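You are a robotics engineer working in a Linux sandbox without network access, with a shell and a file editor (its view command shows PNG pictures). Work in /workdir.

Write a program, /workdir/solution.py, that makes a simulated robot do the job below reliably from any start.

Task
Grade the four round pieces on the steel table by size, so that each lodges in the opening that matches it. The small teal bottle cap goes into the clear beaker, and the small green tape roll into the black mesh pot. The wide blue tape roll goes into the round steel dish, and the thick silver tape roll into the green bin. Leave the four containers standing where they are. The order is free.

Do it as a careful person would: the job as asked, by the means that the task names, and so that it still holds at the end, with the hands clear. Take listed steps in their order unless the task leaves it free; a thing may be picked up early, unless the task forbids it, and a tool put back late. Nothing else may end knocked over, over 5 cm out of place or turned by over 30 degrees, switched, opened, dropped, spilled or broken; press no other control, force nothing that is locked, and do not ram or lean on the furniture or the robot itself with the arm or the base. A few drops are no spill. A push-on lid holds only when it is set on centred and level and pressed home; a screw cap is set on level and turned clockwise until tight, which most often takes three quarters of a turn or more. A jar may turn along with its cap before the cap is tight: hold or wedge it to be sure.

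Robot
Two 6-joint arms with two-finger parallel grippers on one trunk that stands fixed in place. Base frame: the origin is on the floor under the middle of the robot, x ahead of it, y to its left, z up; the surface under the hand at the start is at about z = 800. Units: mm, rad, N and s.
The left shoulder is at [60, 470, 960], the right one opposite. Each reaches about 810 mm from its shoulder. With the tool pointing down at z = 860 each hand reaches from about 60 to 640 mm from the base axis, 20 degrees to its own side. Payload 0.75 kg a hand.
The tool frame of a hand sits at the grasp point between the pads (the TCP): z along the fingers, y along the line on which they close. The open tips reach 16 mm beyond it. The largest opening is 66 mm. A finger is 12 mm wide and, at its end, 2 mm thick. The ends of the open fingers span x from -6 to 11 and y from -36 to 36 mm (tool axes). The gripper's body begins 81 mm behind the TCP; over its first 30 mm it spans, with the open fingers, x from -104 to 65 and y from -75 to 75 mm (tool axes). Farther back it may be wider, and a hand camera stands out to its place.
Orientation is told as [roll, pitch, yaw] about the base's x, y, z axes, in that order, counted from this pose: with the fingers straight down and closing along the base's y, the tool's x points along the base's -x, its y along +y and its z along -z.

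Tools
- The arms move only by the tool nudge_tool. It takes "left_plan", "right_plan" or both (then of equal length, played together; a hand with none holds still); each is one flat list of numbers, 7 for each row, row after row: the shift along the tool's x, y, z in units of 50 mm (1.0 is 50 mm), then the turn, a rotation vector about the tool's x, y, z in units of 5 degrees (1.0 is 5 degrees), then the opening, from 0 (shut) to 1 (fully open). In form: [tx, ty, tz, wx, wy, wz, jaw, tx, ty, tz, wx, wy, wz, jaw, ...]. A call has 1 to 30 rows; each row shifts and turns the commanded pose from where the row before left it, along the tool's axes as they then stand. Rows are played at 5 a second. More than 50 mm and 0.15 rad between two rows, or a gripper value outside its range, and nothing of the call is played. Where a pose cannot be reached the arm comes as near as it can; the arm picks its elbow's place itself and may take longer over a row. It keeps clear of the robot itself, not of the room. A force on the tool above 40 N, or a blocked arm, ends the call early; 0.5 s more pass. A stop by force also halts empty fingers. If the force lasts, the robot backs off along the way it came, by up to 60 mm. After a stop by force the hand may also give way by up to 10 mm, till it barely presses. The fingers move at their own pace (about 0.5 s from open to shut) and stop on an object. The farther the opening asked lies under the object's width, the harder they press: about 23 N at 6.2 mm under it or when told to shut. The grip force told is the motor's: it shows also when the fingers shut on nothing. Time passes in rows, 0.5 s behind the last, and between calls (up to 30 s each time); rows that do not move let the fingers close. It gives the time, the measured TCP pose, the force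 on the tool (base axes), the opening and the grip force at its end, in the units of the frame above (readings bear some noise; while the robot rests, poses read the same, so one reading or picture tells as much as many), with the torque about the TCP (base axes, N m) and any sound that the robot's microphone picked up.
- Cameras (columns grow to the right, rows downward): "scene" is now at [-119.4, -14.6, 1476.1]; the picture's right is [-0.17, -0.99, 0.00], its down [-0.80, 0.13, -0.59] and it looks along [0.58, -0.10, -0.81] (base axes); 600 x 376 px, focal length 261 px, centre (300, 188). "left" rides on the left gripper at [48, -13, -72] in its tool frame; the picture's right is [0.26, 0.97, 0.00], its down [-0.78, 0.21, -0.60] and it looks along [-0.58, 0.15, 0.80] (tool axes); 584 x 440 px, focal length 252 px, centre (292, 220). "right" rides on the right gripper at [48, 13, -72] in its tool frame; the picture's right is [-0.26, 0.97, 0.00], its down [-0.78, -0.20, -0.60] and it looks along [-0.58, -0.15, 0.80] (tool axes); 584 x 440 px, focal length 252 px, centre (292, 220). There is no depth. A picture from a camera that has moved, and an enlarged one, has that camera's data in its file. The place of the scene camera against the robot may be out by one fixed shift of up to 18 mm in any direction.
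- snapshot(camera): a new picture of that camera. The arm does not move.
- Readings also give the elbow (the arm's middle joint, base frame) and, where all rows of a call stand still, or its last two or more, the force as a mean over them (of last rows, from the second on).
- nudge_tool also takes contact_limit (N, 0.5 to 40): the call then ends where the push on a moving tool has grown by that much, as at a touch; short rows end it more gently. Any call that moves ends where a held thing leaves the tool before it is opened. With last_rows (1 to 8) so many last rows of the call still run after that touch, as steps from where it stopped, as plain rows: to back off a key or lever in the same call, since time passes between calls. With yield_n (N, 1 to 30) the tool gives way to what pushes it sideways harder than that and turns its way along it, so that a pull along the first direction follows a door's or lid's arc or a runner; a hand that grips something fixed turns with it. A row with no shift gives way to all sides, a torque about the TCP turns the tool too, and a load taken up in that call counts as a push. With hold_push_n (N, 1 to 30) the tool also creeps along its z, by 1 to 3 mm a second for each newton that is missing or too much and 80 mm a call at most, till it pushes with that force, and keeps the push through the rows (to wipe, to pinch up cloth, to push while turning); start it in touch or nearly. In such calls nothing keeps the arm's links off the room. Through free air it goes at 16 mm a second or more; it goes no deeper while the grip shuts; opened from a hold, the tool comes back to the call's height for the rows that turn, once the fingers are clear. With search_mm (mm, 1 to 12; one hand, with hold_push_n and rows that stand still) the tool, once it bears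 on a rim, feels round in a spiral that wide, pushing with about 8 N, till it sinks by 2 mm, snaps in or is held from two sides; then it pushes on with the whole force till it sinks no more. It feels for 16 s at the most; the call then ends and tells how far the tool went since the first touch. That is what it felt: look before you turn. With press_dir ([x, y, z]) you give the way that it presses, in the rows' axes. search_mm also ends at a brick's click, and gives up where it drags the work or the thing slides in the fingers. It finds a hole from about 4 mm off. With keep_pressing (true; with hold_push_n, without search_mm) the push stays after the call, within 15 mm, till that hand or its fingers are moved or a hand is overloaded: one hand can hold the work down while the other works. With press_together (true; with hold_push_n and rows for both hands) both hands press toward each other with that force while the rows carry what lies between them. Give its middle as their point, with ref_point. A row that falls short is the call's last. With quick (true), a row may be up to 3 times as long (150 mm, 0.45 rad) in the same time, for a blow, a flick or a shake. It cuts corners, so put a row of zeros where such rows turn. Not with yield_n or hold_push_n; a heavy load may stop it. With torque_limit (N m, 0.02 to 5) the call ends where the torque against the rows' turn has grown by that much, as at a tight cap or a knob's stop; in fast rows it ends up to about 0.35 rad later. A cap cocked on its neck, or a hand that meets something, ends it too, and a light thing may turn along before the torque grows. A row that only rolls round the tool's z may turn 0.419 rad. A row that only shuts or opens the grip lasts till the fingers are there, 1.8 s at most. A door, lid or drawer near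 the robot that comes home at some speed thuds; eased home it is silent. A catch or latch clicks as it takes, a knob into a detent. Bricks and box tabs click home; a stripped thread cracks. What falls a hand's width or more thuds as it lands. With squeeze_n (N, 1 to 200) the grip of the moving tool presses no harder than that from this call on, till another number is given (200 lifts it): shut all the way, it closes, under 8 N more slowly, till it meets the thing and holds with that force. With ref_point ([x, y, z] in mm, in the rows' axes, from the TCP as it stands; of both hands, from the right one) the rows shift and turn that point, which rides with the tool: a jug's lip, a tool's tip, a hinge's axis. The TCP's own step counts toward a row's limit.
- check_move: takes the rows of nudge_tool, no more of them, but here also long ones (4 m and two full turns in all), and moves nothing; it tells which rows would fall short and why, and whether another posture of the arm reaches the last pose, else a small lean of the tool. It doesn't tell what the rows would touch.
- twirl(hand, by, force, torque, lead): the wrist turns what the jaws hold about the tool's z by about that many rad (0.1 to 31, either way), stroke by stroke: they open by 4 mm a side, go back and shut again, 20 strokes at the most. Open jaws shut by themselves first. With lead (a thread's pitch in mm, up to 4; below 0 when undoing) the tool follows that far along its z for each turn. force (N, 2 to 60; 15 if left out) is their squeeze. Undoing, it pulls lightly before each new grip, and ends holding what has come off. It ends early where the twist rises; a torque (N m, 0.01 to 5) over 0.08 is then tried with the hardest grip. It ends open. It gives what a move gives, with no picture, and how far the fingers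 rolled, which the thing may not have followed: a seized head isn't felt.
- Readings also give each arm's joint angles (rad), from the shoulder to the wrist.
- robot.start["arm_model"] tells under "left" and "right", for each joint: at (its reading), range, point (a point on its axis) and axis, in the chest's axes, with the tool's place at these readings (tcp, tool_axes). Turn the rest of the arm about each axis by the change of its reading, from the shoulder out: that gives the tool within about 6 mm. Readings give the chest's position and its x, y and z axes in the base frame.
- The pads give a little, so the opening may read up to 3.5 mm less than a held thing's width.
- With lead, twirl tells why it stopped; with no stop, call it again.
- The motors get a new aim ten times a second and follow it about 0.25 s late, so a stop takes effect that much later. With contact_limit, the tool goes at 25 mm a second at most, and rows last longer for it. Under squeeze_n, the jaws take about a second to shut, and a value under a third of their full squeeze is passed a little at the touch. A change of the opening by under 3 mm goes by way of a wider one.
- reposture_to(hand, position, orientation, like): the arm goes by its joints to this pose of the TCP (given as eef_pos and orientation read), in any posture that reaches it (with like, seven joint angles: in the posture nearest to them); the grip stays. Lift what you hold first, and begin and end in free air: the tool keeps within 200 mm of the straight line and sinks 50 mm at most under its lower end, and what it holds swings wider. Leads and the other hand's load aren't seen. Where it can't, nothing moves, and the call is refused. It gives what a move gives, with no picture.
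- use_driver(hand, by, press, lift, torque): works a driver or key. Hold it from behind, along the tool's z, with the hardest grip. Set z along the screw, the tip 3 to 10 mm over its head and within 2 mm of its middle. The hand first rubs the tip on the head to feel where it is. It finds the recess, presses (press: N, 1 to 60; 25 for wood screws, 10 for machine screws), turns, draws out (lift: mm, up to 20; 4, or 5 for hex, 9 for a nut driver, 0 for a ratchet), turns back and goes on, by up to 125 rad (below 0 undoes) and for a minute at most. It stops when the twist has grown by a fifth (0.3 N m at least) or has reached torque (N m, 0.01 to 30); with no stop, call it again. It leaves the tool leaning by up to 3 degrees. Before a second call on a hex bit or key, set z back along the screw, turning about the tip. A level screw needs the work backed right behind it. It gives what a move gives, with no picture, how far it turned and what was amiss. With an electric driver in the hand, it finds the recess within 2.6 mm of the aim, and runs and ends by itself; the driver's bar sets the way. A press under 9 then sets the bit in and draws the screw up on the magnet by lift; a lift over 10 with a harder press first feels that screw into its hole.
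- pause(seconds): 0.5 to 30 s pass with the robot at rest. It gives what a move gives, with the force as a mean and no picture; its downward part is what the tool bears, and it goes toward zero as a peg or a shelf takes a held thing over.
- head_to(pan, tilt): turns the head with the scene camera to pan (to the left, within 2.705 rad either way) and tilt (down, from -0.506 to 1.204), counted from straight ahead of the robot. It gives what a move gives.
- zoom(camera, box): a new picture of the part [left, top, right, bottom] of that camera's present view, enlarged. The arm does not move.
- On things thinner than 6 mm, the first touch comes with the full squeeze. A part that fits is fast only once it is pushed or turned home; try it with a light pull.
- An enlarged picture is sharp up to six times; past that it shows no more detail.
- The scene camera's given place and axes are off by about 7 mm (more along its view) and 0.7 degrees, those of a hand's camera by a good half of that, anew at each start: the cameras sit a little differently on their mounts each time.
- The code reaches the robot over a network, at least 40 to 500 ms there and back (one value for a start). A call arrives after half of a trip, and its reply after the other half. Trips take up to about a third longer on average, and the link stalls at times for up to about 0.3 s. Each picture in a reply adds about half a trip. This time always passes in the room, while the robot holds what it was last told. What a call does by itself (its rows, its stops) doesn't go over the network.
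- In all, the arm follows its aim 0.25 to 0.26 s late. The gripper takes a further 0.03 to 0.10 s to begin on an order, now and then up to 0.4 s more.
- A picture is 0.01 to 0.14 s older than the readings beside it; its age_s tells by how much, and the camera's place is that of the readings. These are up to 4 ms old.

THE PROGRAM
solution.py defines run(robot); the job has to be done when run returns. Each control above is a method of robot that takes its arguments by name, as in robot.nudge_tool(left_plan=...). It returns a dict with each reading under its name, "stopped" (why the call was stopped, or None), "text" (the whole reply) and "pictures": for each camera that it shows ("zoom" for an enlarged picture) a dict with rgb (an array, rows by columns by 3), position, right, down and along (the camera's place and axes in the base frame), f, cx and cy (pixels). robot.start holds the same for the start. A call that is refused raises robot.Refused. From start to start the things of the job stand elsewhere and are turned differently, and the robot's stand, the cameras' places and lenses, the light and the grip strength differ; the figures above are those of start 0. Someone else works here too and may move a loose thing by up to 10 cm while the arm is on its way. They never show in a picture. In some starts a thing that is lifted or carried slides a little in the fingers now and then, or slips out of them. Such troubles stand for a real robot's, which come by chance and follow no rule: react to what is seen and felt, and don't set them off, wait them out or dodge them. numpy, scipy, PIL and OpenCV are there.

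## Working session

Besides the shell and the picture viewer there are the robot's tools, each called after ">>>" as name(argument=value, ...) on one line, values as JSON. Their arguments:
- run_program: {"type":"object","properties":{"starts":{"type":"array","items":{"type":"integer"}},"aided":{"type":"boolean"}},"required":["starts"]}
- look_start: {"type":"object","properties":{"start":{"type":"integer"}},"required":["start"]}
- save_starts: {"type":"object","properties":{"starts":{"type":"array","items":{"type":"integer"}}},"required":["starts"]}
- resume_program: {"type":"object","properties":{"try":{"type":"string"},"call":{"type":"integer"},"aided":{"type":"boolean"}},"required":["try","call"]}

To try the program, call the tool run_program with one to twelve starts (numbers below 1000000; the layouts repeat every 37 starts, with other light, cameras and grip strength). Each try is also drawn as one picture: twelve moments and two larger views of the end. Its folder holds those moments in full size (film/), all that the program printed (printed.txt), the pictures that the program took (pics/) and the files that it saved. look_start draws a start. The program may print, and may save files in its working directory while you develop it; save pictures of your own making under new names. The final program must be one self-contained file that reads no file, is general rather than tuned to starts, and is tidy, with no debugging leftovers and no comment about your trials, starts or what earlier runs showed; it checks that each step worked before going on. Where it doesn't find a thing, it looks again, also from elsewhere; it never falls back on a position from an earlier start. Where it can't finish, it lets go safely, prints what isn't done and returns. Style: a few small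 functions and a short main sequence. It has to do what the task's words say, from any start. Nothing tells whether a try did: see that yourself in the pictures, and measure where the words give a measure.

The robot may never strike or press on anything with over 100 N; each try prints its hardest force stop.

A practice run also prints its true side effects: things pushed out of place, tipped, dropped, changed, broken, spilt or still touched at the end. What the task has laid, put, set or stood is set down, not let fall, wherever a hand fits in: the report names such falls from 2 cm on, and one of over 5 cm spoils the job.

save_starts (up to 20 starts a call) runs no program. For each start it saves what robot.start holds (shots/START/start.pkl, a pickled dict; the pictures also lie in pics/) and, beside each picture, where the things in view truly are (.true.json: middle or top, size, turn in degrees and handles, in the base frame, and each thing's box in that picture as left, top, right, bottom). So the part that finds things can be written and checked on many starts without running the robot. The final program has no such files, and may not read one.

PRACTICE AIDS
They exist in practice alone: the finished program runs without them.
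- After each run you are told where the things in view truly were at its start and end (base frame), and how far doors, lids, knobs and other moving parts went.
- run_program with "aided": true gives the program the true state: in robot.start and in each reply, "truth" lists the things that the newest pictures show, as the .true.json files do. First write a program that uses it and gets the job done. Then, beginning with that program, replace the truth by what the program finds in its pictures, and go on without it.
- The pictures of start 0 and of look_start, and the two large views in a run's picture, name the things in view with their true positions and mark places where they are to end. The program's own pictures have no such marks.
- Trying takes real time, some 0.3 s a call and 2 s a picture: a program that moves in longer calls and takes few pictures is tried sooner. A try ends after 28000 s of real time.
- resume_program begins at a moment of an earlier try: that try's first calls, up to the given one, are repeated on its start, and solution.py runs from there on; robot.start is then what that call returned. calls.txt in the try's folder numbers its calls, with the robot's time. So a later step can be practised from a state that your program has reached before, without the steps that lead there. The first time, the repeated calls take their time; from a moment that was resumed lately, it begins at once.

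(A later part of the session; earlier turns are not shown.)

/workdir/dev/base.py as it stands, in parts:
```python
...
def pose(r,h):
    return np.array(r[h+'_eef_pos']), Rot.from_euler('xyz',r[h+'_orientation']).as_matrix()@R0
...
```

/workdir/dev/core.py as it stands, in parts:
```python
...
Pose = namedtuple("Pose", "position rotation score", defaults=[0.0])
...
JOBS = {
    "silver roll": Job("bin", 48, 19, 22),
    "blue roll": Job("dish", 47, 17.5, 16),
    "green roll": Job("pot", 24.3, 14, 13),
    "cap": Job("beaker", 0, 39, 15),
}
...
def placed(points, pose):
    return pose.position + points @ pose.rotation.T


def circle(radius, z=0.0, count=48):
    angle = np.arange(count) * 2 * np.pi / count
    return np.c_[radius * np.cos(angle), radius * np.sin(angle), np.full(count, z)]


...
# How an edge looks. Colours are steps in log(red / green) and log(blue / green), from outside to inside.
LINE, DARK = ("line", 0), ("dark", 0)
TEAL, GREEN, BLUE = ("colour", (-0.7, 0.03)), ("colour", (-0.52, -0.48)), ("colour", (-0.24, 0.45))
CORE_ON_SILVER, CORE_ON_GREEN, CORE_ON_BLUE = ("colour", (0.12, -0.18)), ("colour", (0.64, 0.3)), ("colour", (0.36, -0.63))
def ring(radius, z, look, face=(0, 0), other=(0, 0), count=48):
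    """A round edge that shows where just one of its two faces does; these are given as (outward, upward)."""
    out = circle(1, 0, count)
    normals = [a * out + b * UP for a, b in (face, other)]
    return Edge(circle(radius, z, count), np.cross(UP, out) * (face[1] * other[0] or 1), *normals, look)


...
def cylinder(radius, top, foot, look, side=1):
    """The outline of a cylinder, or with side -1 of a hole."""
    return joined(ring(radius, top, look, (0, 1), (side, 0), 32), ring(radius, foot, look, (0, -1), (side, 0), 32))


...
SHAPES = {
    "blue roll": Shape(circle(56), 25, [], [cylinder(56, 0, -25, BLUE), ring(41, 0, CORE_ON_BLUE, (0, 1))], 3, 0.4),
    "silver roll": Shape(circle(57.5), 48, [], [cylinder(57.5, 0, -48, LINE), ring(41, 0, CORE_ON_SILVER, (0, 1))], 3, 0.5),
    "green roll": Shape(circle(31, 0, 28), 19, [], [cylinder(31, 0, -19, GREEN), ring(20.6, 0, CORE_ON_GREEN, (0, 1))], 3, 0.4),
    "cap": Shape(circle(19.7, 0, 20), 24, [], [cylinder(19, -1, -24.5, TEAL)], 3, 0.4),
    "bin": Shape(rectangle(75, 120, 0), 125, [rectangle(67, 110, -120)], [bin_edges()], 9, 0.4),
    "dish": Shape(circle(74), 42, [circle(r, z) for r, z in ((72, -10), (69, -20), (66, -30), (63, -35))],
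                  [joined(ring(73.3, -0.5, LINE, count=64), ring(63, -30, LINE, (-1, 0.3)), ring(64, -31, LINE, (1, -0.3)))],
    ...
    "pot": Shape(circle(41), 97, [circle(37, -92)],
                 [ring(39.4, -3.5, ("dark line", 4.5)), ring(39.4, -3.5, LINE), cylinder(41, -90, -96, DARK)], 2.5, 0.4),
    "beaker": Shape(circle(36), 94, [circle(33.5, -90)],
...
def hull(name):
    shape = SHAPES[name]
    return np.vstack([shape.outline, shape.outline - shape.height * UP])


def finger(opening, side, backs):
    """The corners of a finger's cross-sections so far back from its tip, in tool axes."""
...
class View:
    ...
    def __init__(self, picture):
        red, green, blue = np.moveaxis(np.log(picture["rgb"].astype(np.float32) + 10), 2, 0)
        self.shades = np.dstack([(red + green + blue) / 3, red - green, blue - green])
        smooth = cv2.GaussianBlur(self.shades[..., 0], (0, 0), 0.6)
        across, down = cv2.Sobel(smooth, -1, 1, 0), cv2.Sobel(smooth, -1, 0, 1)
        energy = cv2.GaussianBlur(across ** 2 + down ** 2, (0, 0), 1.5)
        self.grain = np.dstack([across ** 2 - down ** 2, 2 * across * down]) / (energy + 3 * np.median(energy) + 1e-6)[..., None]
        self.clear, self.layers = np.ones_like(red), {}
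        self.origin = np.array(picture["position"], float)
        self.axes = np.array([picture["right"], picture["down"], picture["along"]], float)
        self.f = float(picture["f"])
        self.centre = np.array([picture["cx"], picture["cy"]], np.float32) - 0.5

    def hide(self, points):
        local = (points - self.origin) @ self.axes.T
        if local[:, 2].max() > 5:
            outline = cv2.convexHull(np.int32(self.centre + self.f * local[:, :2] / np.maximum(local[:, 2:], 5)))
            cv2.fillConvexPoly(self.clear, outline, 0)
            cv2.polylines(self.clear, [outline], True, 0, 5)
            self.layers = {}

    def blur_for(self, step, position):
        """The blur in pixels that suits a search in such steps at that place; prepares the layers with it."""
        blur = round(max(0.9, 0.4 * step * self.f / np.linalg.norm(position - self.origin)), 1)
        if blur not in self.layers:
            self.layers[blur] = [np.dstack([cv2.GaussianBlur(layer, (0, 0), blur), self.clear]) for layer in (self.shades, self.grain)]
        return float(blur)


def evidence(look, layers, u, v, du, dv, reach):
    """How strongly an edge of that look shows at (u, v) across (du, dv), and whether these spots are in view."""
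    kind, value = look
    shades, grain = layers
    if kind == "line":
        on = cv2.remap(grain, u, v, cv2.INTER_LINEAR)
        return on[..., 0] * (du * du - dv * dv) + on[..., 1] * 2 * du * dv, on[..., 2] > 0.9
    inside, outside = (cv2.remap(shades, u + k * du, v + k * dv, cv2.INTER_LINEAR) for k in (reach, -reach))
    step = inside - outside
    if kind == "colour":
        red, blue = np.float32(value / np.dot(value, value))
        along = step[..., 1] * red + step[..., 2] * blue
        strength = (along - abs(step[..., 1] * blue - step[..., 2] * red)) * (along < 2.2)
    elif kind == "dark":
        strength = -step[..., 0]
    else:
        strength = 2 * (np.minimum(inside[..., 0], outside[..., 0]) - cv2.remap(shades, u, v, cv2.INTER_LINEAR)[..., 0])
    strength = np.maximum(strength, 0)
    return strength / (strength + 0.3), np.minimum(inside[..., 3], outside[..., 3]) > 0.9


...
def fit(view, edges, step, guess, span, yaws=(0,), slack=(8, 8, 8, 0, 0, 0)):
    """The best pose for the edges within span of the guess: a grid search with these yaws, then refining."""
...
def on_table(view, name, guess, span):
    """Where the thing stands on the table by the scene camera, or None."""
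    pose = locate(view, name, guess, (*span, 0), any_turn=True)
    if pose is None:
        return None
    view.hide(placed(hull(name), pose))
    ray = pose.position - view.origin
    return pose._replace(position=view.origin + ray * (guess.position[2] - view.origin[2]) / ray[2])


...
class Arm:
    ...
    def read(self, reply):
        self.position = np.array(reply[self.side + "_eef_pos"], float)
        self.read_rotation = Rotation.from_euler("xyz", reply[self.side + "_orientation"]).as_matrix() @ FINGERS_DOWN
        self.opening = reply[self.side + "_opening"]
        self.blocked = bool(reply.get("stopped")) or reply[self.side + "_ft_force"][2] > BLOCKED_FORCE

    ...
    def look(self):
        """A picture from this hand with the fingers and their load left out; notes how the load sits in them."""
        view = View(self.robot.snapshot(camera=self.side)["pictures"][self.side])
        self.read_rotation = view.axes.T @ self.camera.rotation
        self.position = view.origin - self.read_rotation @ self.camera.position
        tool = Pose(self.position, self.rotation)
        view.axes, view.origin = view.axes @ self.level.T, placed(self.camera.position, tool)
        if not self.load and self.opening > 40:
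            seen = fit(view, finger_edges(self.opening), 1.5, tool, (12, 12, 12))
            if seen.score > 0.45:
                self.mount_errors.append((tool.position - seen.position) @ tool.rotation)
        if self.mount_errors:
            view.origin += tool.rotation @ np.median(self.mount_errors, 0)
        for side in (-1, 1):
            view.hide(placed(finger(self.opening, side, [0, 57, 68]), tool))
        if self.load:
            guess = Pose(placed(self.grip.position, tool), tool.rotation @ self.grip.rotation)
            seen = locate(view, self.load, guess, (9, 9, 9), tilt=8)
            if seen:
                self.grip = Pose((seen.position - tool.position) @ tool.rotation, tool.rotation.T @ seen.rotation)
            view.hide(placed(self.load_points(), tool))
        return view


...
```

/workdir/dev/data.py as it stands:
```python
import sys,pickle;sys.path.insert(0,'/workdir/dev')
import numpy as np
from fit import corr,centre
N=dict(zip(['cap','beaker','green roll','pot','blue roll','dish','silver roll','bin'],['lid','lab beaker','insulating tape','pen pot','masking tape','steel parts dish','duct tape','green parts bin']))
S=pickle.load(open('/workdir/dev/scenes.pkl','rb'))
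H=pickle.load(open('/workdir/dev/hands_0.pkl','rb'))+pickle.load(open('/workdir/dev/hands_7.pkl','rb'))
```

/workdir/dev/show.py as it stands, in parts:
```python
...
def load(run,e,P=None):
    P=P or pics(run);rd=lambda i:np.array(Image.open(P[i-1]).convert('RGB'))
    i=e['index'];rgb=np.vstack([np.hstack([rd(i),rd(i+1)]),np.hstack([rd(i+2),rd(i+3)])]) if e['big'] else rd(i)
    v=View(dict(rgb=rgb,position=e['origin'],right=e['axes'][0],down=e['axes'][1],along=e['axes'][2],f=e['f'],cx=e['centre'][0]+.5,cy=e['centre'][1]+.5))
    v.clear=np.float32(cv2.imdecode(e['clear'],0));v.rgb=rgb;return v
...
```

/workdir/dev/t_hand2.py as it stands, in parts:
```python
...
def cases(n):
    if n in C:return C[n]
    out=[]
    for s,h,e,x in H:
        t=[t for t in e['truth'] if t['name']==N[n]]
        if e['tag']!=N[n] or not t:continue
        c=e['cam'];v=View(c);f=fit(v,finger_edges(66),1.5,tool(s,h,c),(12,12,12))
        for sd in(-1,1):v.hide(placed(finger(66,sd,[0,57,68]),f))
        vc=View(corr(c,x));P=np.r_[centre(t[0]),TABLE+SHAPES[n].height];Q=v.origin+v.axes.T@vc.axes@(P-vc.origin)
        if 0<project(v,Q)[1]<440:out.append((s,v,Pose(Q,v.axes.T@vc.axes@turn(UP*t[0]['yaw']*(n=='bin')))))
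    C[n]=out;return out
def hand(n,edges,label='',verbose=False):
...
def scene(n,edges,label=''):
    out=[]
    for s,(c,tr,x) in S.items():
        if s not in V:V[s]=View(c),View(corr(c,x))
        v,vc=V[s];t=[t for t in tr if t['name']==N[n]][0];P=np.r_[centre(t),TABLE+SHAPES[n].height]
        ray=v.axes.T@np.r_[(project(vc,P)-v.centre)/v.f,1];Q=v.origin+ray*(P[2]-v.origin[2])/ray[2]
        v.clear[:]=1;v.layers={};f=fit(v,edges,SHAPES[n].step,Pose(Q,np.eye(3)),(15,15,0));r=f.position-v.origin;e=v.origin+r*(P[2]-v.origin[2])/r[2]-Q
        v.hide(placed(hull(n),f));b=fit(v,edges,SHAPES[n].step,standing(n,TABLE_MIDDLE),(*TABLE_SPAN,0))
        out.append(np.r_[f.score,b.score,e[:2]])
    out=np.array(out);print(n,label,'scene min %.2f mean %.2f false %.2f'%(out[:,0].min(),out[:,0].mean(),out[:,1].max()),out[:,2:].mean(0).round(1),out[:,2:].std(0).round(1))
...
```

```bash
cd /workdir/dev; cat fit.py; cat handerr.py; python3 - <<'E'
import pickle
L=pickle.load(open('/workdir/runs/006_start0/log.pkl','rb'))
e=[e for e in L if e['index']==26][0]
for t in e['truth']:print(t)
E
```

```text
import pickle,numpy as np,cv2,sys
from scipy.ndimage import map_coordinates,gaussian_filter
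from scipy.optimize import least_squares
from scipy.spatial.transform import Rotation as Rot
sys.path.insert(0,'/workdir/dev')
from base import proj,pose
def mosaic(t):
    c=dict(t[0]);c['rgb']=np.vstack([np.hstack([t[0]['rgb'],t[2]['rgb']]),np.hstack([t[1]['rgb'],t[3]['rgb']])]);return c
def corr(c,x):
    R=Rot.from_rotvec(np.radians(x[3:6])).as_matrix();d=dict(c)
    d['position']=c['position']+x[:3]
    for k in('right','down','along'):d[k]=R@c[k]
    return d
def logim(rgb):
    L=np.log(rgb.astype('float32')+10);ch=L-L.mean(-1,keepdims=True)
    return L-np.median(ch.reshape(-1,3),0)
def samp(im,uv):
    return np.stack([map_coordinates(im[...,k],[uv[...,1]-.5,uv[...,0]-.5],order=1,mode='nearest') for k in range(im.shape[-1])],-1)
def centre(t):
    c=np.array(t['centre'][:2])
    if t['name']=='lab beaker':
        a=np.radians(t['yaw']);c=c+2*np.array([np.cos(a),np.sin(a)])
    return c
# name,r,z,kind,arc
RINGS=[['masking tape',56,825,'chroma','far'],['masking tape',56,800,'chroma','near'],['masking tape',40,825,'chroma','all'],
['insulating tape',31,819,'chroma','far'],['insulating tape',31,800,'chroma','near'],['insulating tape',18,819,'chroma','all'],
['duct tape',40,848,'chroma','all'],['lid',19.5,824,'chroma','far'],['lid',20,800,'chroma','near'],
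['lab beaker',34.5,894,'dark','all'],['pen pot',39,896,'dark','all'],['steel parts dish',73,842,'edge','far']]
TH=np.radians(np.arange(0,360,5));U=np.stack([np.cos(TH),np.sin(TH)],1)
def ringpts(c,xy,r,z,arc):
    P=np.c_[xy+r*U,np.full(len(U),z)];f=((c['position']-P)[:,:2]*U).sum(1)
    return P,(np.ones(len(U),bool) if arc=='all' else f>15 if arc=='near' else f<-15)
def edges(c,L,xy,r,z,kind,arc,W,mask=None):
    P,ok=ringpts(c,xy,r,z,arc);uv=proj(c,P);t=np.roll(uv,-1,0)-np.roll(uv,1,0);n=np.stack([t[:,1],-t[:,0]],1);n/=np.linalg.norm(n,axis=1)[:,None]
    s=np.arange(-W,W+.01,.25);Q=uv[:,None]+s[None,:,None]*n[:,None]
    if kind=='chroma':
        C=L-L.mean(-1,keepdims=True);resp=np.linalg.norm(samp(C,Q+n[:,None])-samp(C,Q-n[:,None]),axis=-1);th=.1
    else:
        G=L.mean(-1,keepdims=True);w=max(2,2.5*c['f']/np.linalg.norm(P[0]-c['position']))
        if kind=='dark':resp=(np.minimum(samp(G,Q+w*n[:,None]),samp(G,Q-w*n[:,None]))-(samp(G,Q)+samp(G,Q+.3*w*n[:,None])+samp(G,Q-.3*w*n[:,None]))/3)[...,0];th=.1
        else:resp=abs(samp(G,Q+n[:,None])-samp(G,Q-n[:,None]))[...,0];th=.1
    k=resp.argmax(1);h,w=L.shape[:2]
    ok&=(resp.max(1)>th)&(k>0)&(k<len(s)-1)&(uv[:,0]>4)&(uv[:,0]<w-4)&(uv[:,1]>4)&(uv[:,1]<h-4)&((P-c['position'])@c['along']>20)
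    if mask is not None: ok&=~mask[np.clip(uv[:,1].astype(int),0,h-1),np.clip(uv[:,0].astype(int),0,w-1)]
    return np.where(ok)[0],Q[np.arange(len(k)),k][ok],n[ok]
def calib(c,truth,x0,Ws=(8,5,3,2),mask=None,rings=RINGS,prior=(30,30,30,5,5,5)):
    T={t['name']:centre(t) for t in truth};L=gaussian_filter(logim(c['rgb']),(.7,.7,0));x=np.array(x0,float)
    for W in Ws:
        cc=corr(c,x);obs=[(g,)+edges(cc,L,T[g[0]],*g[1:],W,mask) for g in rings if g[0] in T]
        def res(x,split=False):
            cc=corr(c,x);o=[((proj(cc,ringpts(cc,T[g[0]],g[1],g[2],'all')[0][i])-q)*n).sum(1) for g,i,q,n in obs]
            return o if split else np.concatenate(o+[x/np.array(prior)*.5])
        x=least_squares(res,x,loss='cauchy',f_scale=W/4).x
    return x,obs,res(x,True),T
def rough(c,truth):
    L=logim(c['rgb']);T={t['name']:t for t in truth};b=cv2.GaussianBlur(np.clip(L[...,2]-L[...,0]-.4,0,.2),(0,0),1)[...,None];best=(-1,)
    P=np.c_[centre(T['masking tape'])+48*U,np.full(72,822)];P2=np.c_[centre(T['lid'])+12*U,np.full(72,818)]
    for dx in range(-40,41,2):
        for dy in range(-40,41,2):
            s=samp(b,proj(c,np.r_[P,P2]-[dx,dy,0])).mean()
            if s>best[0]:best=(s,dx,dy)
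    return [best[1],best[2],0,0,0,0]
if __name__=='__main__':
    out={};dr={}
    for s in (0,1,2,3,5,6,7,10,14,16,17,19):
        G=pickle.load(open(f'/workdir/runs/005_start{s}/log.pkl','rb'));c=mosaic([e['cam'] for e in G if e['tag']=='tile']);tr=G[0]['truth']
        x,obs,r,T=calib(c,tr,rough(c,tr),Ws=(10,8,5,3,2));out[s]=(c,tr,x)
        print(s,np.round(x,1),'rms',np.round(np.sqrt(np.mean(np.concatenate(r)**2)),2))
        for k,(o,rr) in enumerate(zip(obs,r)):dr.setdefault(str(o[0]),[]).append((np.median(rr) if len(rr) else np.nan,len(rr)))
    for k,v in dr.items():print(k,np.round(np.nanmean(v,0),2),np.round(np.nanstd(v,0),2))
    pickle.dump(out,open('/workdir/dev/scenes.pkl','wb'))
from fit import *
import fit
RG=[['masking tape',56,825,'chroma','far'],['masking tape',56,800,'chroma','near'],['masking tape',41.2,825,'chroma','all'],
['insulating tape',31,819,'chroma','far'],['insulating tape',31,800,'chroma','near'],['insulating tape',21,819,'chroma','all'],
['duct tape',41,848,'chroma','all'],['duct tape',57.5,848,'edge','far'],['lid',18.8,823.5,'chroma','far'],['lid',19.6,800,'chroma','near'],
['lab beaker',34.6,894,'dark','all'],['pen pot',40,896,'edge','far'],['pen pot',39,800,'edge','near'],['steel parts dish',73,842,'edge','far']]
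out=[]
for s in map(int,sys.argv[1:]):
    G=pickle.load(open(f'/workdir/runs/005_start{s}/log.pkl','rb'))
    H=[e for e in G if e['tag'] not in('scene','tile','binzoom')]
    prev={}
    for e in H:
        c=e['cam'];h='left' if np.linalg.norm(c['position']-e['r']['left_eef_pos'])<120 else 'right'
        mx=np.max([x['cam']['rgb'].mean(-1) for x in H if np.linalg.norm(x['cam']['position']-x['r'][h+'_eef_pos'])<120],0)
        mask=cv2.dilate(cv2.morphologyEx((mx<115).astype('uint8'),cv2.MORPH_OPEN,np.ones((7,7))),np.ones((11,11)))>0
        T={t['name']:centre(t) for t in e['truth']}
        L=gaussian_filter(logim(c['rgb']),(1,1,0));C=L-L.mean(-1,keepdims=True)
        gm=lambda A:np.sqrt(sum(g**2 for k in range(A.shape[-1]) for g in np.gradient(A[...,k])))
        E={'chroma':np.tanh(gm(C)/.05),'edge':np.tanh(gm(L[...,1:2])/.1)*.4};E['dark']=E['edge']*2
        for k in E:E[k][mask]=0;E[k]=gaussian_filter(E[k],2)-gaussian_filter(E[k],8);E[k][[0,-1]]=0;E[k][:,[0,-1]]=0
        cands=[]
        PS=[(g[3],P[ok]) for g in RG if g[0] in T for P,ok in [ringpts(c,T[g[0]],g[1],g[2],g[4])]]
        PS={k:np.vstack([P for kk,P in PS if kk==k]+[np.zeros((0,3))]) for k in E}
        rng=np.random.default_rng(0);X=rng.normal(size=(1500,6))*[4,4,4,2.5,2.5,2]
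        def sc(x):
            cc=corr(c,x);t=0
            for k,P in PS.items():
                uv=proj(cc,P).astype(int);t+=E[k][np.clip(uv[:,1],0,439),np.clip(uv[:,0],0,583)].sum()
            return t
        for it in range(4):
            v=np.array([sc(x) for x in X]);B=X[np.argsort(-v)[:15]];X=np.repeat(B,20,0)+rng.normal(size=(300,6))*np.array([3,3,3,1,1,1])*.7**it
        x,obs,r,_=calib(c,e['truth'],B[0],Ws=(6,4,3,2),mask=mask,rings=RG,prior=(6,6,6,5,5,5))
        p,R=pose(e['r'],h);Rc=Rot.from_rotvec(np.radians(x[3:])).as_matrix()
        tcp=c['position']+x[:3]+Rc@(p-c['position'])-p
        d=p[:2]-[60,470 if h=='left' else -470];d/=np.linalg.norm(d);A=np.array([[d[0],d[1],0],[-d[1],d[0],0],[0,0,1]])
        n=len(np.concatenate(r));nob=len({o[0][0] for o in obs if len(o[1])>12})
        print(s,h[0],e['tag'][:8].ljust(8),int(p[2]),'tilt',int(np.degrees(np.arccos(-R[2,2]))),'tcp(rad,lat,z)',np.round(A@tcp).astype(int),'rot',np.round(A@x[3:],1),n,nob,'rms %.1f'%np.sqrt(np.mean(np.concatenate(r)**2)))
        out.append((s,h,e,x))
pickle.dump(out,open('/workdir/dev/hands_%s.pkl'%sys.argv[1],'wb'))
{'name': 'lid', 'centre': [400.0, -81.0, 812.0], 'size': [40.0, 40.0, 24.0], 'yaw': -90.0, 'tilt': 0, 'foot_top_z': [800.0, 824.0]}
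{'name': 'lab beaker', 'centre': [506.0, -71.0, 847.0], 'size': [75.0, 71.0, 95.0], 'yaw': 103.0, 'tilt': 0, 'foot_top_z': [800.0, 895.0]}
{'name': 'insulating tape', 'centre': [406.0, -177.0, 809.0], 'size': [62.0, 62.0, 19.0], 'yaw': 130.0, 'tilt': 0, 'foot_top_z': [800.0, 819.0]}
{'name': 'pen pot', 'centre': [606.0, -190.0, 849.0], 'size': [80.0, 80.0, 98.0], 'yaw': 35.0, 'tilt': 0, 'foot_top_z': [800.0, 898.0]}
{'name': 'masking tape', 'centre': [624.0, 351.0, 981.0], 'size': [112.0, 112.0, 25.0], 'yaw': 87.0, 'tilt': 11, 'foot_top_z': [954.0, 1008.0]}
{'name': 'steel parts dish', 'centre': [593.0, 181.0, 821.0], 'size': [150.0, 146.0, 42.0], 'yaw': 38.0, 'tilt': 0, 'foot_top_z': [800.0, 842.0]}
{'name': 'duct tape', 'centre': [658.0, -482.0, 828.0], 'size': [115.0, 115.0, 48.0], 'yaw': -35.0, 'tilt': 0, 'foot_top_z': [804.0, 852.0]}
{'name': 'green parts bin', 'centre': [658.0, -459.0, 862.0], 'size': [150.0, 235.0, 125.0], 'yaw': -26.0, 'tilt': 0, 'foot_top_z': [800.0, 925.0], 'handles': [[608.0, -563.0, 865.0]]}
```

```bash
cd /workdir/dev; python3 - <<'E'
from data import *
from base import pose
from scipy.spatial.transform import Rotation as Rot
for s,h,e,x in H:
    c=e['cam'];p,R=pose(e['r'],h);Rc=Rot.from_rotvec(np.radians(x[3:])).as_matrix()
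    tcp=c['position']+x[:3]+Rc@(p-c['position'])-p
    d=p[:2]-[60,470 if h=='left' else -470];b=np.degrees(np.arctan2(d[1],d[0]));D=np.linalg.norm(d);d/=D;A=np.array([[d[0],d[1],0],[-d[1],d[0],0],[0,0,1]])
    if p[2]>970 and s in(0,1,2,7,10,14):print(s,h[0],e['tag'][:8].ljust(8),'b%4d d%d'%(b,D),int(p[2]),'tilt %2d'%int(np.degrees(np.arccos(-R[2,2]))),'tcp',np.round(A@tcp).astype(int),'rot arm',np.round(A@x[3:],1),'tool',np.round(R.T@x[3:],1),'world',x[3:].round(1))
E
```

```text
0 r lid      b  48 d512 990 tilt 14 tcp [10  0 -8] rot arm [-2.9 -1.4  3. ] tool [ 2.1 -1.4 -3.6] world [-0.9 -3.1  3. ]
0 r lab beak b  42 d596 989 tilt 14 tcp [ 9  1 -6] rot arm [-3.2 -1.2  2.1] tool [ 2.6 -1.2 -2.8] world [-1.6 -3.   2.1]
0 r insulati b  40 d456 980 tilt 17 tcp [12  0 -5] rot arm [-3.  -0.5  3. ] tool [ 1.9 -0.5 -3.8] world [-2.  -2.3  3. ]
0 r pen pot  b  27 d611 989 tilt 18 tcp [ 11  -1 -10] rot arm [-2.7 -1.3  1.8] tool [ 2.  -1.3 -2.6] world [-1.8 -2.4  1.8]
0 l masking  b -47 d499 987 tilt 13 tcp [ 4 -5  0] rot arm [ 2.6 -0.8 -1.8] tool [-2.1 -0.8  2.4] world [ 1.1 -2.4 -1.8]
0 l steel pa b -28 d606 992 tilt 13 tcp [11  1 -2] rot arm [ 0.7  2.  -1.2] tool [-0.4  2.   1.4] world [ 1.6  1.4 -1.2]
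0 r duct tap b  24 d385 990 tilt 18 tcp [12 -1 -4] rot arm [-2.8 -0.4  3. ] tool [ 1.7 -0.4 -3.7] world [-2.4 -1.5  3. ]
0 r green pa b   1 d594 1030 tilt 19 tcp [0 0 0] rot arm [-0.  0.  0.] tool [ 0.  0. -0.] world [-0. -0.  0.]
0 r green pa b   1 d596 991 tilt 17 tcp [0 0 0] rot arm [-0.  0.  0.] tool [ 0.  0. -0.] world [-0. -0.  0.]
1 l lid      b -53 d565 991 tilt 41 tcp [-7 -4 -7] rot arm [ 1.1  0.7 -0.1] tool [-0.8  0.7  0.8] world [ 1.2 -0.5 -0.1]
1 l lab beak b -40 d693 991 tilt 41 tcp [-5 -6 -1] rot arm [1.6 2.9 0.9] tool [-1.8  2.9  0.4] world [3.1 1.2 0.9]
1 r insulati b  34 d424 991 tilt  9 tcp [-1 -2 -4] rot arm [ 2.1  1.  -3.8] tool [-1.4  1.   4.1] world [ 1.1  2.  -3.8]
1 r pen pot  b  39 d581 991 tilt  9 tcp [ 4 -7 -2] rot arm [ 2.5  2.7 -2.5] tool [-2.   2.7  2.9] world [ 0.2  3.7 -2.5]
1 l masking  b -43 d479 993 tilt 18 tcp [-4 -2  1] rot arm [ 0.4  2.  -0.4] tool [-0.3  2.   0.5] world [ 1.7  1.2 -0.4]
1 l steel pa b -23 d621 989 tilt 18 tcp [ -9 -15   1] rot arm [ 3.4 -0.6  1.8] tool [-3.8 -0.6 -0.6] world [ 2.9 -1.9  1.8]
1 r duct tap b  10 d325 996 tilt 10 tcp [ 1  0 -3] rot arm [ 2.1  0.8 -3.8] tool [-1.4  0.8  4.2] world [ 1.9  1.2 -3.8]
1 r green pa b   8 d557 1027 tilt  9 tcp [0 0 0] rot arm [-0.  0.  0.] tool [ 0.  0. -0.] world [-0. -0.  0.]
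1 r green pa b   8 d561 984 tilt  8 tcp [0 0 0] rot arm [-0.  0.  0.] tool [ 0.  0. -0.] world [-0. -0.  0.]
2 l lid      b -56 d514 992 tilt 28 tcp [-2 -4 -1] rot arm [0.7 0.5 1. ] tool [-1.1  0.5 -0.5] world [ 0.8 -0.3  1. ]
2 l lab beak b -39 d650 991 tilt 28 tcp [4 1 2] rot arm [-2.4  5.   3.5] tool [ 0.5  5.  -4.2] world [1.3 5.4 3.5]
2 r insulati b  43 d438 992 tilt 17 tcp [-2 -3  0] rot arm [ 0.8  2.  -1.2] tool [-0.3  2.   1.4] world [-0.8  2.  -1.2]
2 r pen pot  b  42 d606 991 tilt 17 tcp [-3 -2  0] rot arm [ 1.3  2.9 -1.8] tool [-0.7  2.9  2.2] world [-1.   3.  -1.8]
2 l masking  b -34 d329 990 tilt  0 tcp [-2 -2  1] rot arm [1.8 0.6 1.2] tool [-1.8  0.6 -1.2] world [ 1.8 -0.5  1.2]
2 l steel pa b -24 d527 991 tilt  0 tcp [-3 -3 -2] rot arm [ 1.6 -0.1  1.6] tool [-1.6 -0.2 -1.6] world [ 1.4 -0.8  1.6]
2 r duct tap b  30 d340 992 tilt 12 tcp [-2 -2 -1] rot arm [ 0.4  1.5 -1.1] tool [-0.1  1.5  1.2] world [-0.4  1.5 -1.1]
2 r green pa b  13 d563 1026 tilt 11 tcp [0 0 0] rot arm [-0. -0.  0.] tool [ 0. -0. -0.] world [-0. -0.  0.]
2 r green pa b  13 d567 985 tilt 10 tcp [0 0 0] rot arm [ 0. -0.  0.] tool [-0. -0. -0.] world [ 0. -0.  0.]
7 l lid      b -56 d530 993 tilt  4 tcp [ 3 10  2] rot arm [ 2.   1.8 -1.1] tool [-1.9  1.8  1.2] world [ 2.6 -0.7 -1.1]
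7 l lab beak b -44 d558 993 tilt  4 tcp [2 8 2] rot arm [ 2.1  1.5 -0.9] tool [-2.   1.5  1.1] world [ 2.5 -0.4 -0.9]
7 r insulati b  55 d449 992 tilt 24 tcp [ 4 -1  7] rot arm [ 1.2 -1.2  1.6] tool [-1.8 -1.1 -1. ] world [1.7 0.4 1.6]
7 r pen pot  b  39 d635 991 tilt 25 tcp [ 0 -3  4] rot arm [ 0.7 -2.6  1.9] tool [-1.4 -2.6 -1.5] world [ 2.2 -1.5  1.9]
7 l masking  b -34 d394 991 tilt 22 tcp [4 6 3] rot arm [ 2.4  2.2 -2.1] tool [-1.5  2.2  2.8] world [ 3.2  0.4 -2.1]
7 l steel pa b -26 d637 994 tilt 23 tcp [-16  -2  -8] rot arm [ 3.9 -2.9 -1.1] tool [-3.2 -2.9  2.6] world [ 2.2 -4.4 -1.1]
7 r duct tap b  17 d281 996 tilt 15 tcp [2 0 1] rot arm [ 0.8 -1.9  1.6] tool [-1.2 -1.9 -1.3] world [ 1.3 -1.6  1.6]
7 r green pa b  12 d580 1029 tilt 14 tcp [-1 12 -2] rot arm [-1.3  1.9 11.9] tool [ -1.7   2.1 -11.8] world [-1.7  1.6 11.9]
7 r green pa b  12 d582 989 tilt 13 tcp [ 1 15  0] rot arm [ 3.  -0.  10.3] tool [-5.3  0.1 -9.4] world [ 2.9  0.6 10.3]
10 l lid      b -58 d546 989 tilt 43 tcp [-3 11 -4] rot arm [-3.   1.2  1.5] tool [ 1.1  1.1 -3.2] world [-0.6  3.2  1.5]
10 l lab beak b -40 d697 990 tilt 43 tcp [-5  6 -1] rot arm [-1.7  1.5  3. ] tool [-0.8  1.5 -3.3] world [-0.3  2.2  3. ]
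10 r insulati b  51 d450 991 tilt 11 tcp [-11   0  15] rot arm [ 1.8  1.4 -1.5] tool [-1.5  1.4  1.9] world [ 0.1  2.3 -1.5]
10 r pen pot  b  48 d587 992 tilt 12 tcp [-10   5  14] rot arm [ 0.2  1.8 -1.9] tool [0.2 1.8 1.9] world [-1.2  1.3 -1.9]
10 l masking  b -42 d484 992 tilt 11 tcp [-5  5 -2] rot arm [-3.2  0.8  1. ] tool [ 2.9  0.8 -1.7] world [-1.8  2.8  1. ]
10 l steel pa b -21 d599 990 tilt 11 tcp [-3  7 -5] rot arm [-3.6  0.8 -0.6] tool [ 3.7  0.8 -0.1] world [-3.1  2.1 -0.6]
10 r duct tap b   4 d313 995 tilt 14 tcp [-12  -1   5] rot arm [ 2.5 -0.7 -2.3] tool [-1.8 -0.7  2.8] world [ 2.5 -0.5 -2.3]
10 r green pa b  11 d575 1031 tilt 13 tcp [0 0 0] rot arm [-0.  0.  0.] tool [ 0.  0. -0.] world [-0. -0.  0.]
10 r green pa b  11 d578 986 tilt 12 tcp [0 0 0] rot arm [-0.  0.  0.] tool [ 0.  0. -0.] world [-0. -0.  0.]
14 r lid      b  55 d512 989 tilt 37 tcp [ 0 -3 -2] rot arm [-0.4  0.1  1.6] tool [-0.6  0.1 -1.6] world [-0.3 -0.3  1.6]
14 r lab beak b  40 d681 989 tilt 37 tcp [-1 -1  2] rot arm [-1.1  1.1  1.6] tool [-0.2  1.1 -1.9] world [-1.5  0.1  1.6]
14 r insulati b  50 d455 980 tilt  0 tcp [ 1 -4  1] rot arm [2.3 1.1 2.4] tool [-2.2  1.1 -2.4] world [0.6 2.5 2.4]
14 r pen pot  b  38 d497 992 tilt  0 tcp [ 7 -2  1] rot arm [1.  2.8 2.6] tool [-1.   2.8 -2.5] world [-1.   2.8  2.6]
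14 l masking  b -51 d442 992 tilt  4 tcp [-7  8  5] rot arm [ 2.4  1.4 -2.7] tool [-2.1  1.4  2.9] world [ 2.6 -0.9 -2.7]
14 l steel pa b -33 d578 994 tilt  5 tcp [-25  14 -19] rot arm [-2.   0.8 -0.5] tool [2.  0.8 0.3] world [-1.2  1.8 -0.5]
14 r duct tap b   4 d286 996 tilt  1 tcp [ 2  1 -2] rot arm [0.7 0.9 1.7] tool [-0.7  0.9 -1.7] world [0.6 0.9 1.7]
14 r green pa b  14 d487 1031 tilt  0 tcp [-1  2 -1] rot arm [-3.8  1.5  9.9] tool [ 3.8  1.6 -9.8] world [-4.   0.5  9.9]
14 r green pa b  14 d491 1002 tilt  0 tcp [  -9    4 -120] rot arm [ 5.   7.4 -4.8] tool [-5.1  7.3  4.8] world [ 3.   8.4 -4.8]
```

```bash
cd /workdir/dev; python3 - <<'E'
s=open('core.py').read()
a=s.index('    def hide(');b=s.index('    def blur_for(')
s=s[:a]+'''    def area(self, points):
        """The part of the picture within the outline of these points."""
        area, local = np.zeros_like(self.clear), (points - self.origin) @ self.axes.T
        if local[:, 2].max() > 5:
            outline = cv2.convexHull(np.int32(self.centre + self.f * local[:, :2] / np.maximum(local[:, 2:], 5)))
            cv2.fillConvexPoly(area, outline, 1)
        return area

    def hide(self, area):
        self.clear, self.layers = self.clear * (1 - cv2.dilate(area, np.ones((5, 5)))), {}

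    def hide_thing(self, name, pose):
        """Leaves a thing out of the picture, but not what shows through a roll."""
        bore = max(JOBS[name].grip_radius - JOBS[name].grip_width / 2, 0) if name in JOBS else 0
        top, foot = (self.area(placed(circle(bore, z), pose)) for z in (0, -SHAPES[name].height))
        self.hide(self.area(placed(hull(name), pose)) * (1 - top * foot))

'''+s[b:]
s=s.replace("view.hide(placed(hull(name), pose))","view.hide_thing(name, pose)")
s=s.replace("view.hide(placed(finger(self.opening, side, [0, 57, 68]), tool))","view.hide(view.area(placed(finger(self.opening, side, [0, 57, 68]), tool)))")
s=s.replace('''        self.shades = np.dstack([(red + green + blue) / 3, red - green, blue - green])
''','''        self.shades = np.dstack([(red + green + blue) / 3, red - green, blue - green])
        self.shades -= np.median(self.shades[::4, ::4], (0, 1))
''')
s=s.replace('''    elif kind == "dark":
''','''    elif kind == "teal":
        inner, outer = (np.maximum(-side[..., 1] - abs(side[..., 2]), 0) for side in (inside, outside))
        strength = 1.5 * inner / (1 + 5 * outer) - 1.5 * outer
    elif kind == "dark":
''')
s=s.replace('''LINE, DARK = ("line", 0), ("dark", 0)
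TEAL, GREEN, BLUE = ("colour", (-0.7, 0.03)), ("colour", (-0.52, -0.48)), ("colour", (-0.24, 0.45))''','''LINE, DARK, TEAL = ("line", 0), ("dark", 0), ("teal", 0)
GREEN, BLUE = ("colour", (-0.52, -0.48)), ("colour", (-0.24, 0.45))''')
s=s.replace("[cylinder(19, -1, -24.5, TEAL)], 3, 0.4)","[cylinder(19.5, -2, -24, TEAL), cylinder(19.5, -2, -24, LINE)], 3, 0.52)")
s=s.replace('''[ring(39.4, -3.5, ("dark line", 4.5)), ring(39.4, -3.5, LINE), cylinder(41, -90, -96, DARK)], 2.5, 0.4)''','''[cylinder(41.3, -1, -4, DARK), cylinder(41.3, -1, -4, LINE), cylinder(37.5, -1, -4, DARK, -1),
                  cylinder(41, -90, -96, DARK)], 2.5, 0.42)''')
s=s.replace("CORE_ON_SILVER, (0, 1))], 3, 0.5)","CORE_ON_SILVER, (0, 1))], 3, 0.62)")
s=s.replace("((72, -10), (69, -20), (66, -30), (63, -35))","((72, -10), (68, -20), (63, -28))")
open('core.py','w').write(s)
E
sed -i 's/v.hide(placed(finger(66,sd,\[0,57,68\]),f))/v.hide(v.area(placed(finger(66,sd,[0,57,68]),f)))/; s/v.hide(placed(hull(n),f))/v.hide_thing(n,f)/' t_hand2.py
cat > /tmp/t1.py <<'E'
import sys;sys.path.insert(0,'/workdir/dev')
from t_hand2 import *
from show import load
L=pickle.load(open('/workdir/runs/006_start0/log.pkl','rb'))
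e=SHAPES['cap'].edges;hand('cap',e);scene('cap',e)
for n,idx,true in(('bin',(10,11,12),(656,-453.5,926.4)),('dish',(27,28,29),(592.5,187.7,843.6))):
  for i in idx:
    held,e=[e for e in L if e['index']==i]
    for hole in(0,1):
        v=load('/workdir/runs/006_start0',held)
        v.hide_thing(held['name'],Pose(*held['result'])) if hole else v.hide(v.area(placed(hull(held['name']),Pose(*held['result']))))
        o=''
        for dz,sink in((-5,1.5),(0,1.5),(5,1.5),(5,8)):
            g=Pose(np.add(true,(9,-7,dz)),e['guess'][1]);f=fit(v,SHAPES[n].edges,SHAPES[n].step,g,(18,18,0),slack=(8,8,sink,0,0,3*(n=='bin')))
            o+=' | %.2f %s'%(f.score,(f.position-true).round(0))
        b=max(fit(v,SHAPES[n].edges,SHAPES[n].step,Pose(np.add(true,d),e['guess'][1]),(18,18,0),slack=(8,8,1.5,0,0,3*(n=='bin'))).score for d in((60,0,0),(-60,0,0),(0,60,0),(0,-60,0)))
        print(n,i,hole,o,'false %.2f'%b)
E
time python3 /tmp/t1.py
```

```text
cap  8 score min 0.50 mean 0.69 false 0.15 | near [ 1.  -0.4 -0.7] [1.1 1.5 1.1] | far [ 0.6  0.2 -0.7] [0.3 0.3 1.6]
cap  scene min 0.79 mean 0.89 false 0.44 [-0.1  0.5] [0.4 0.5]
bin 10 0  | 0.29 [ 2. -3. -5.] | 0.29 [-3. -5. -0.] | 0.30 [-9. -5.  5.] | 0.30 [-9. -6.  5.] false 0.16
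bin 10 1  | 0.38 [ 1. -2. -5.] | 0.40 [-5. -4.  0.] | 0.40 [-9. -5.  5.] | 0.40 [-9. -5.  5.] false 0.24
bin 11 0  | 0.31 [ 4. -2. -6.] | 0.29 [-4. -3. -0.] | 0.30 [-9. -5.  5.] | 0.30 [-9. -5.  5.] false 0.16
bin 11 1  | 0.39 [ 3. -1. -6.] | 0.40 [-5. -4.  0.] | 0.40 [-8. -4.  4.] | 0.40 [-5. -3.  0.] false 0.24
bin 12 0  | 0.33 [ 2. -1. -5.] | 0.33 [-3. -4. -0.] | 0.33 [-9. -5.  5.] | 0.33 [-9. -5.  5.] false 0.18
bin 12 1  | 0.33 [ 2. -1. -5.] | 0.33 [-3. -4. -0.] | 0.33 [-9. -5.  5.] | 0.33 [-9. -5.  5.] false 0.18
dish 27 0  | 0.42 [ 5. -7. -6.] | 0.43 [ 3. -5. -0.] | 0.40 [-0. -0.  5.] | 0.40 [ 0. -1.  4.] false 0.16
dish 27 1  | 0.44 [ 5. -7. -6.] | 0.48 [ 4. -5. -2.] | 0.37 [-3.  1.  4.] | 0.48 [ 4. -5. -2.] false 0.16
dish 28 0  | 0.41 [ 1. -6. -5.] | 0.51 [-0. -4. -0.] | 0.32 [-7.  4.  6.] | 0.32 [-7.  4.  7.] false 0.11
dish 28 1  | 0.52 [ 2. -6. -5.] | 0.59 [-0. -4. -0.] | 0.45 [-6.  3.  2.] | 0.48 [-6.  3.  2.] false 0.33
dish 29 0  | 0.36 [ 2. -5. -5.] | 0.40 [ 0. -3.  0.] | 0.43 [-2. -0.  5.] | 0.40 [-3.  1.  7.] false 0.14
dish 29 1  | 0.42 [ 1. -5. -4.] | 0.42 [ 0. -3.  0.] | 0.43 [-2. -1.  4.] | 0.44 [-2. -1.  4.] false 0.18
real	0m13.064s
user	0m11.870s
sys	0m2.063s
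```

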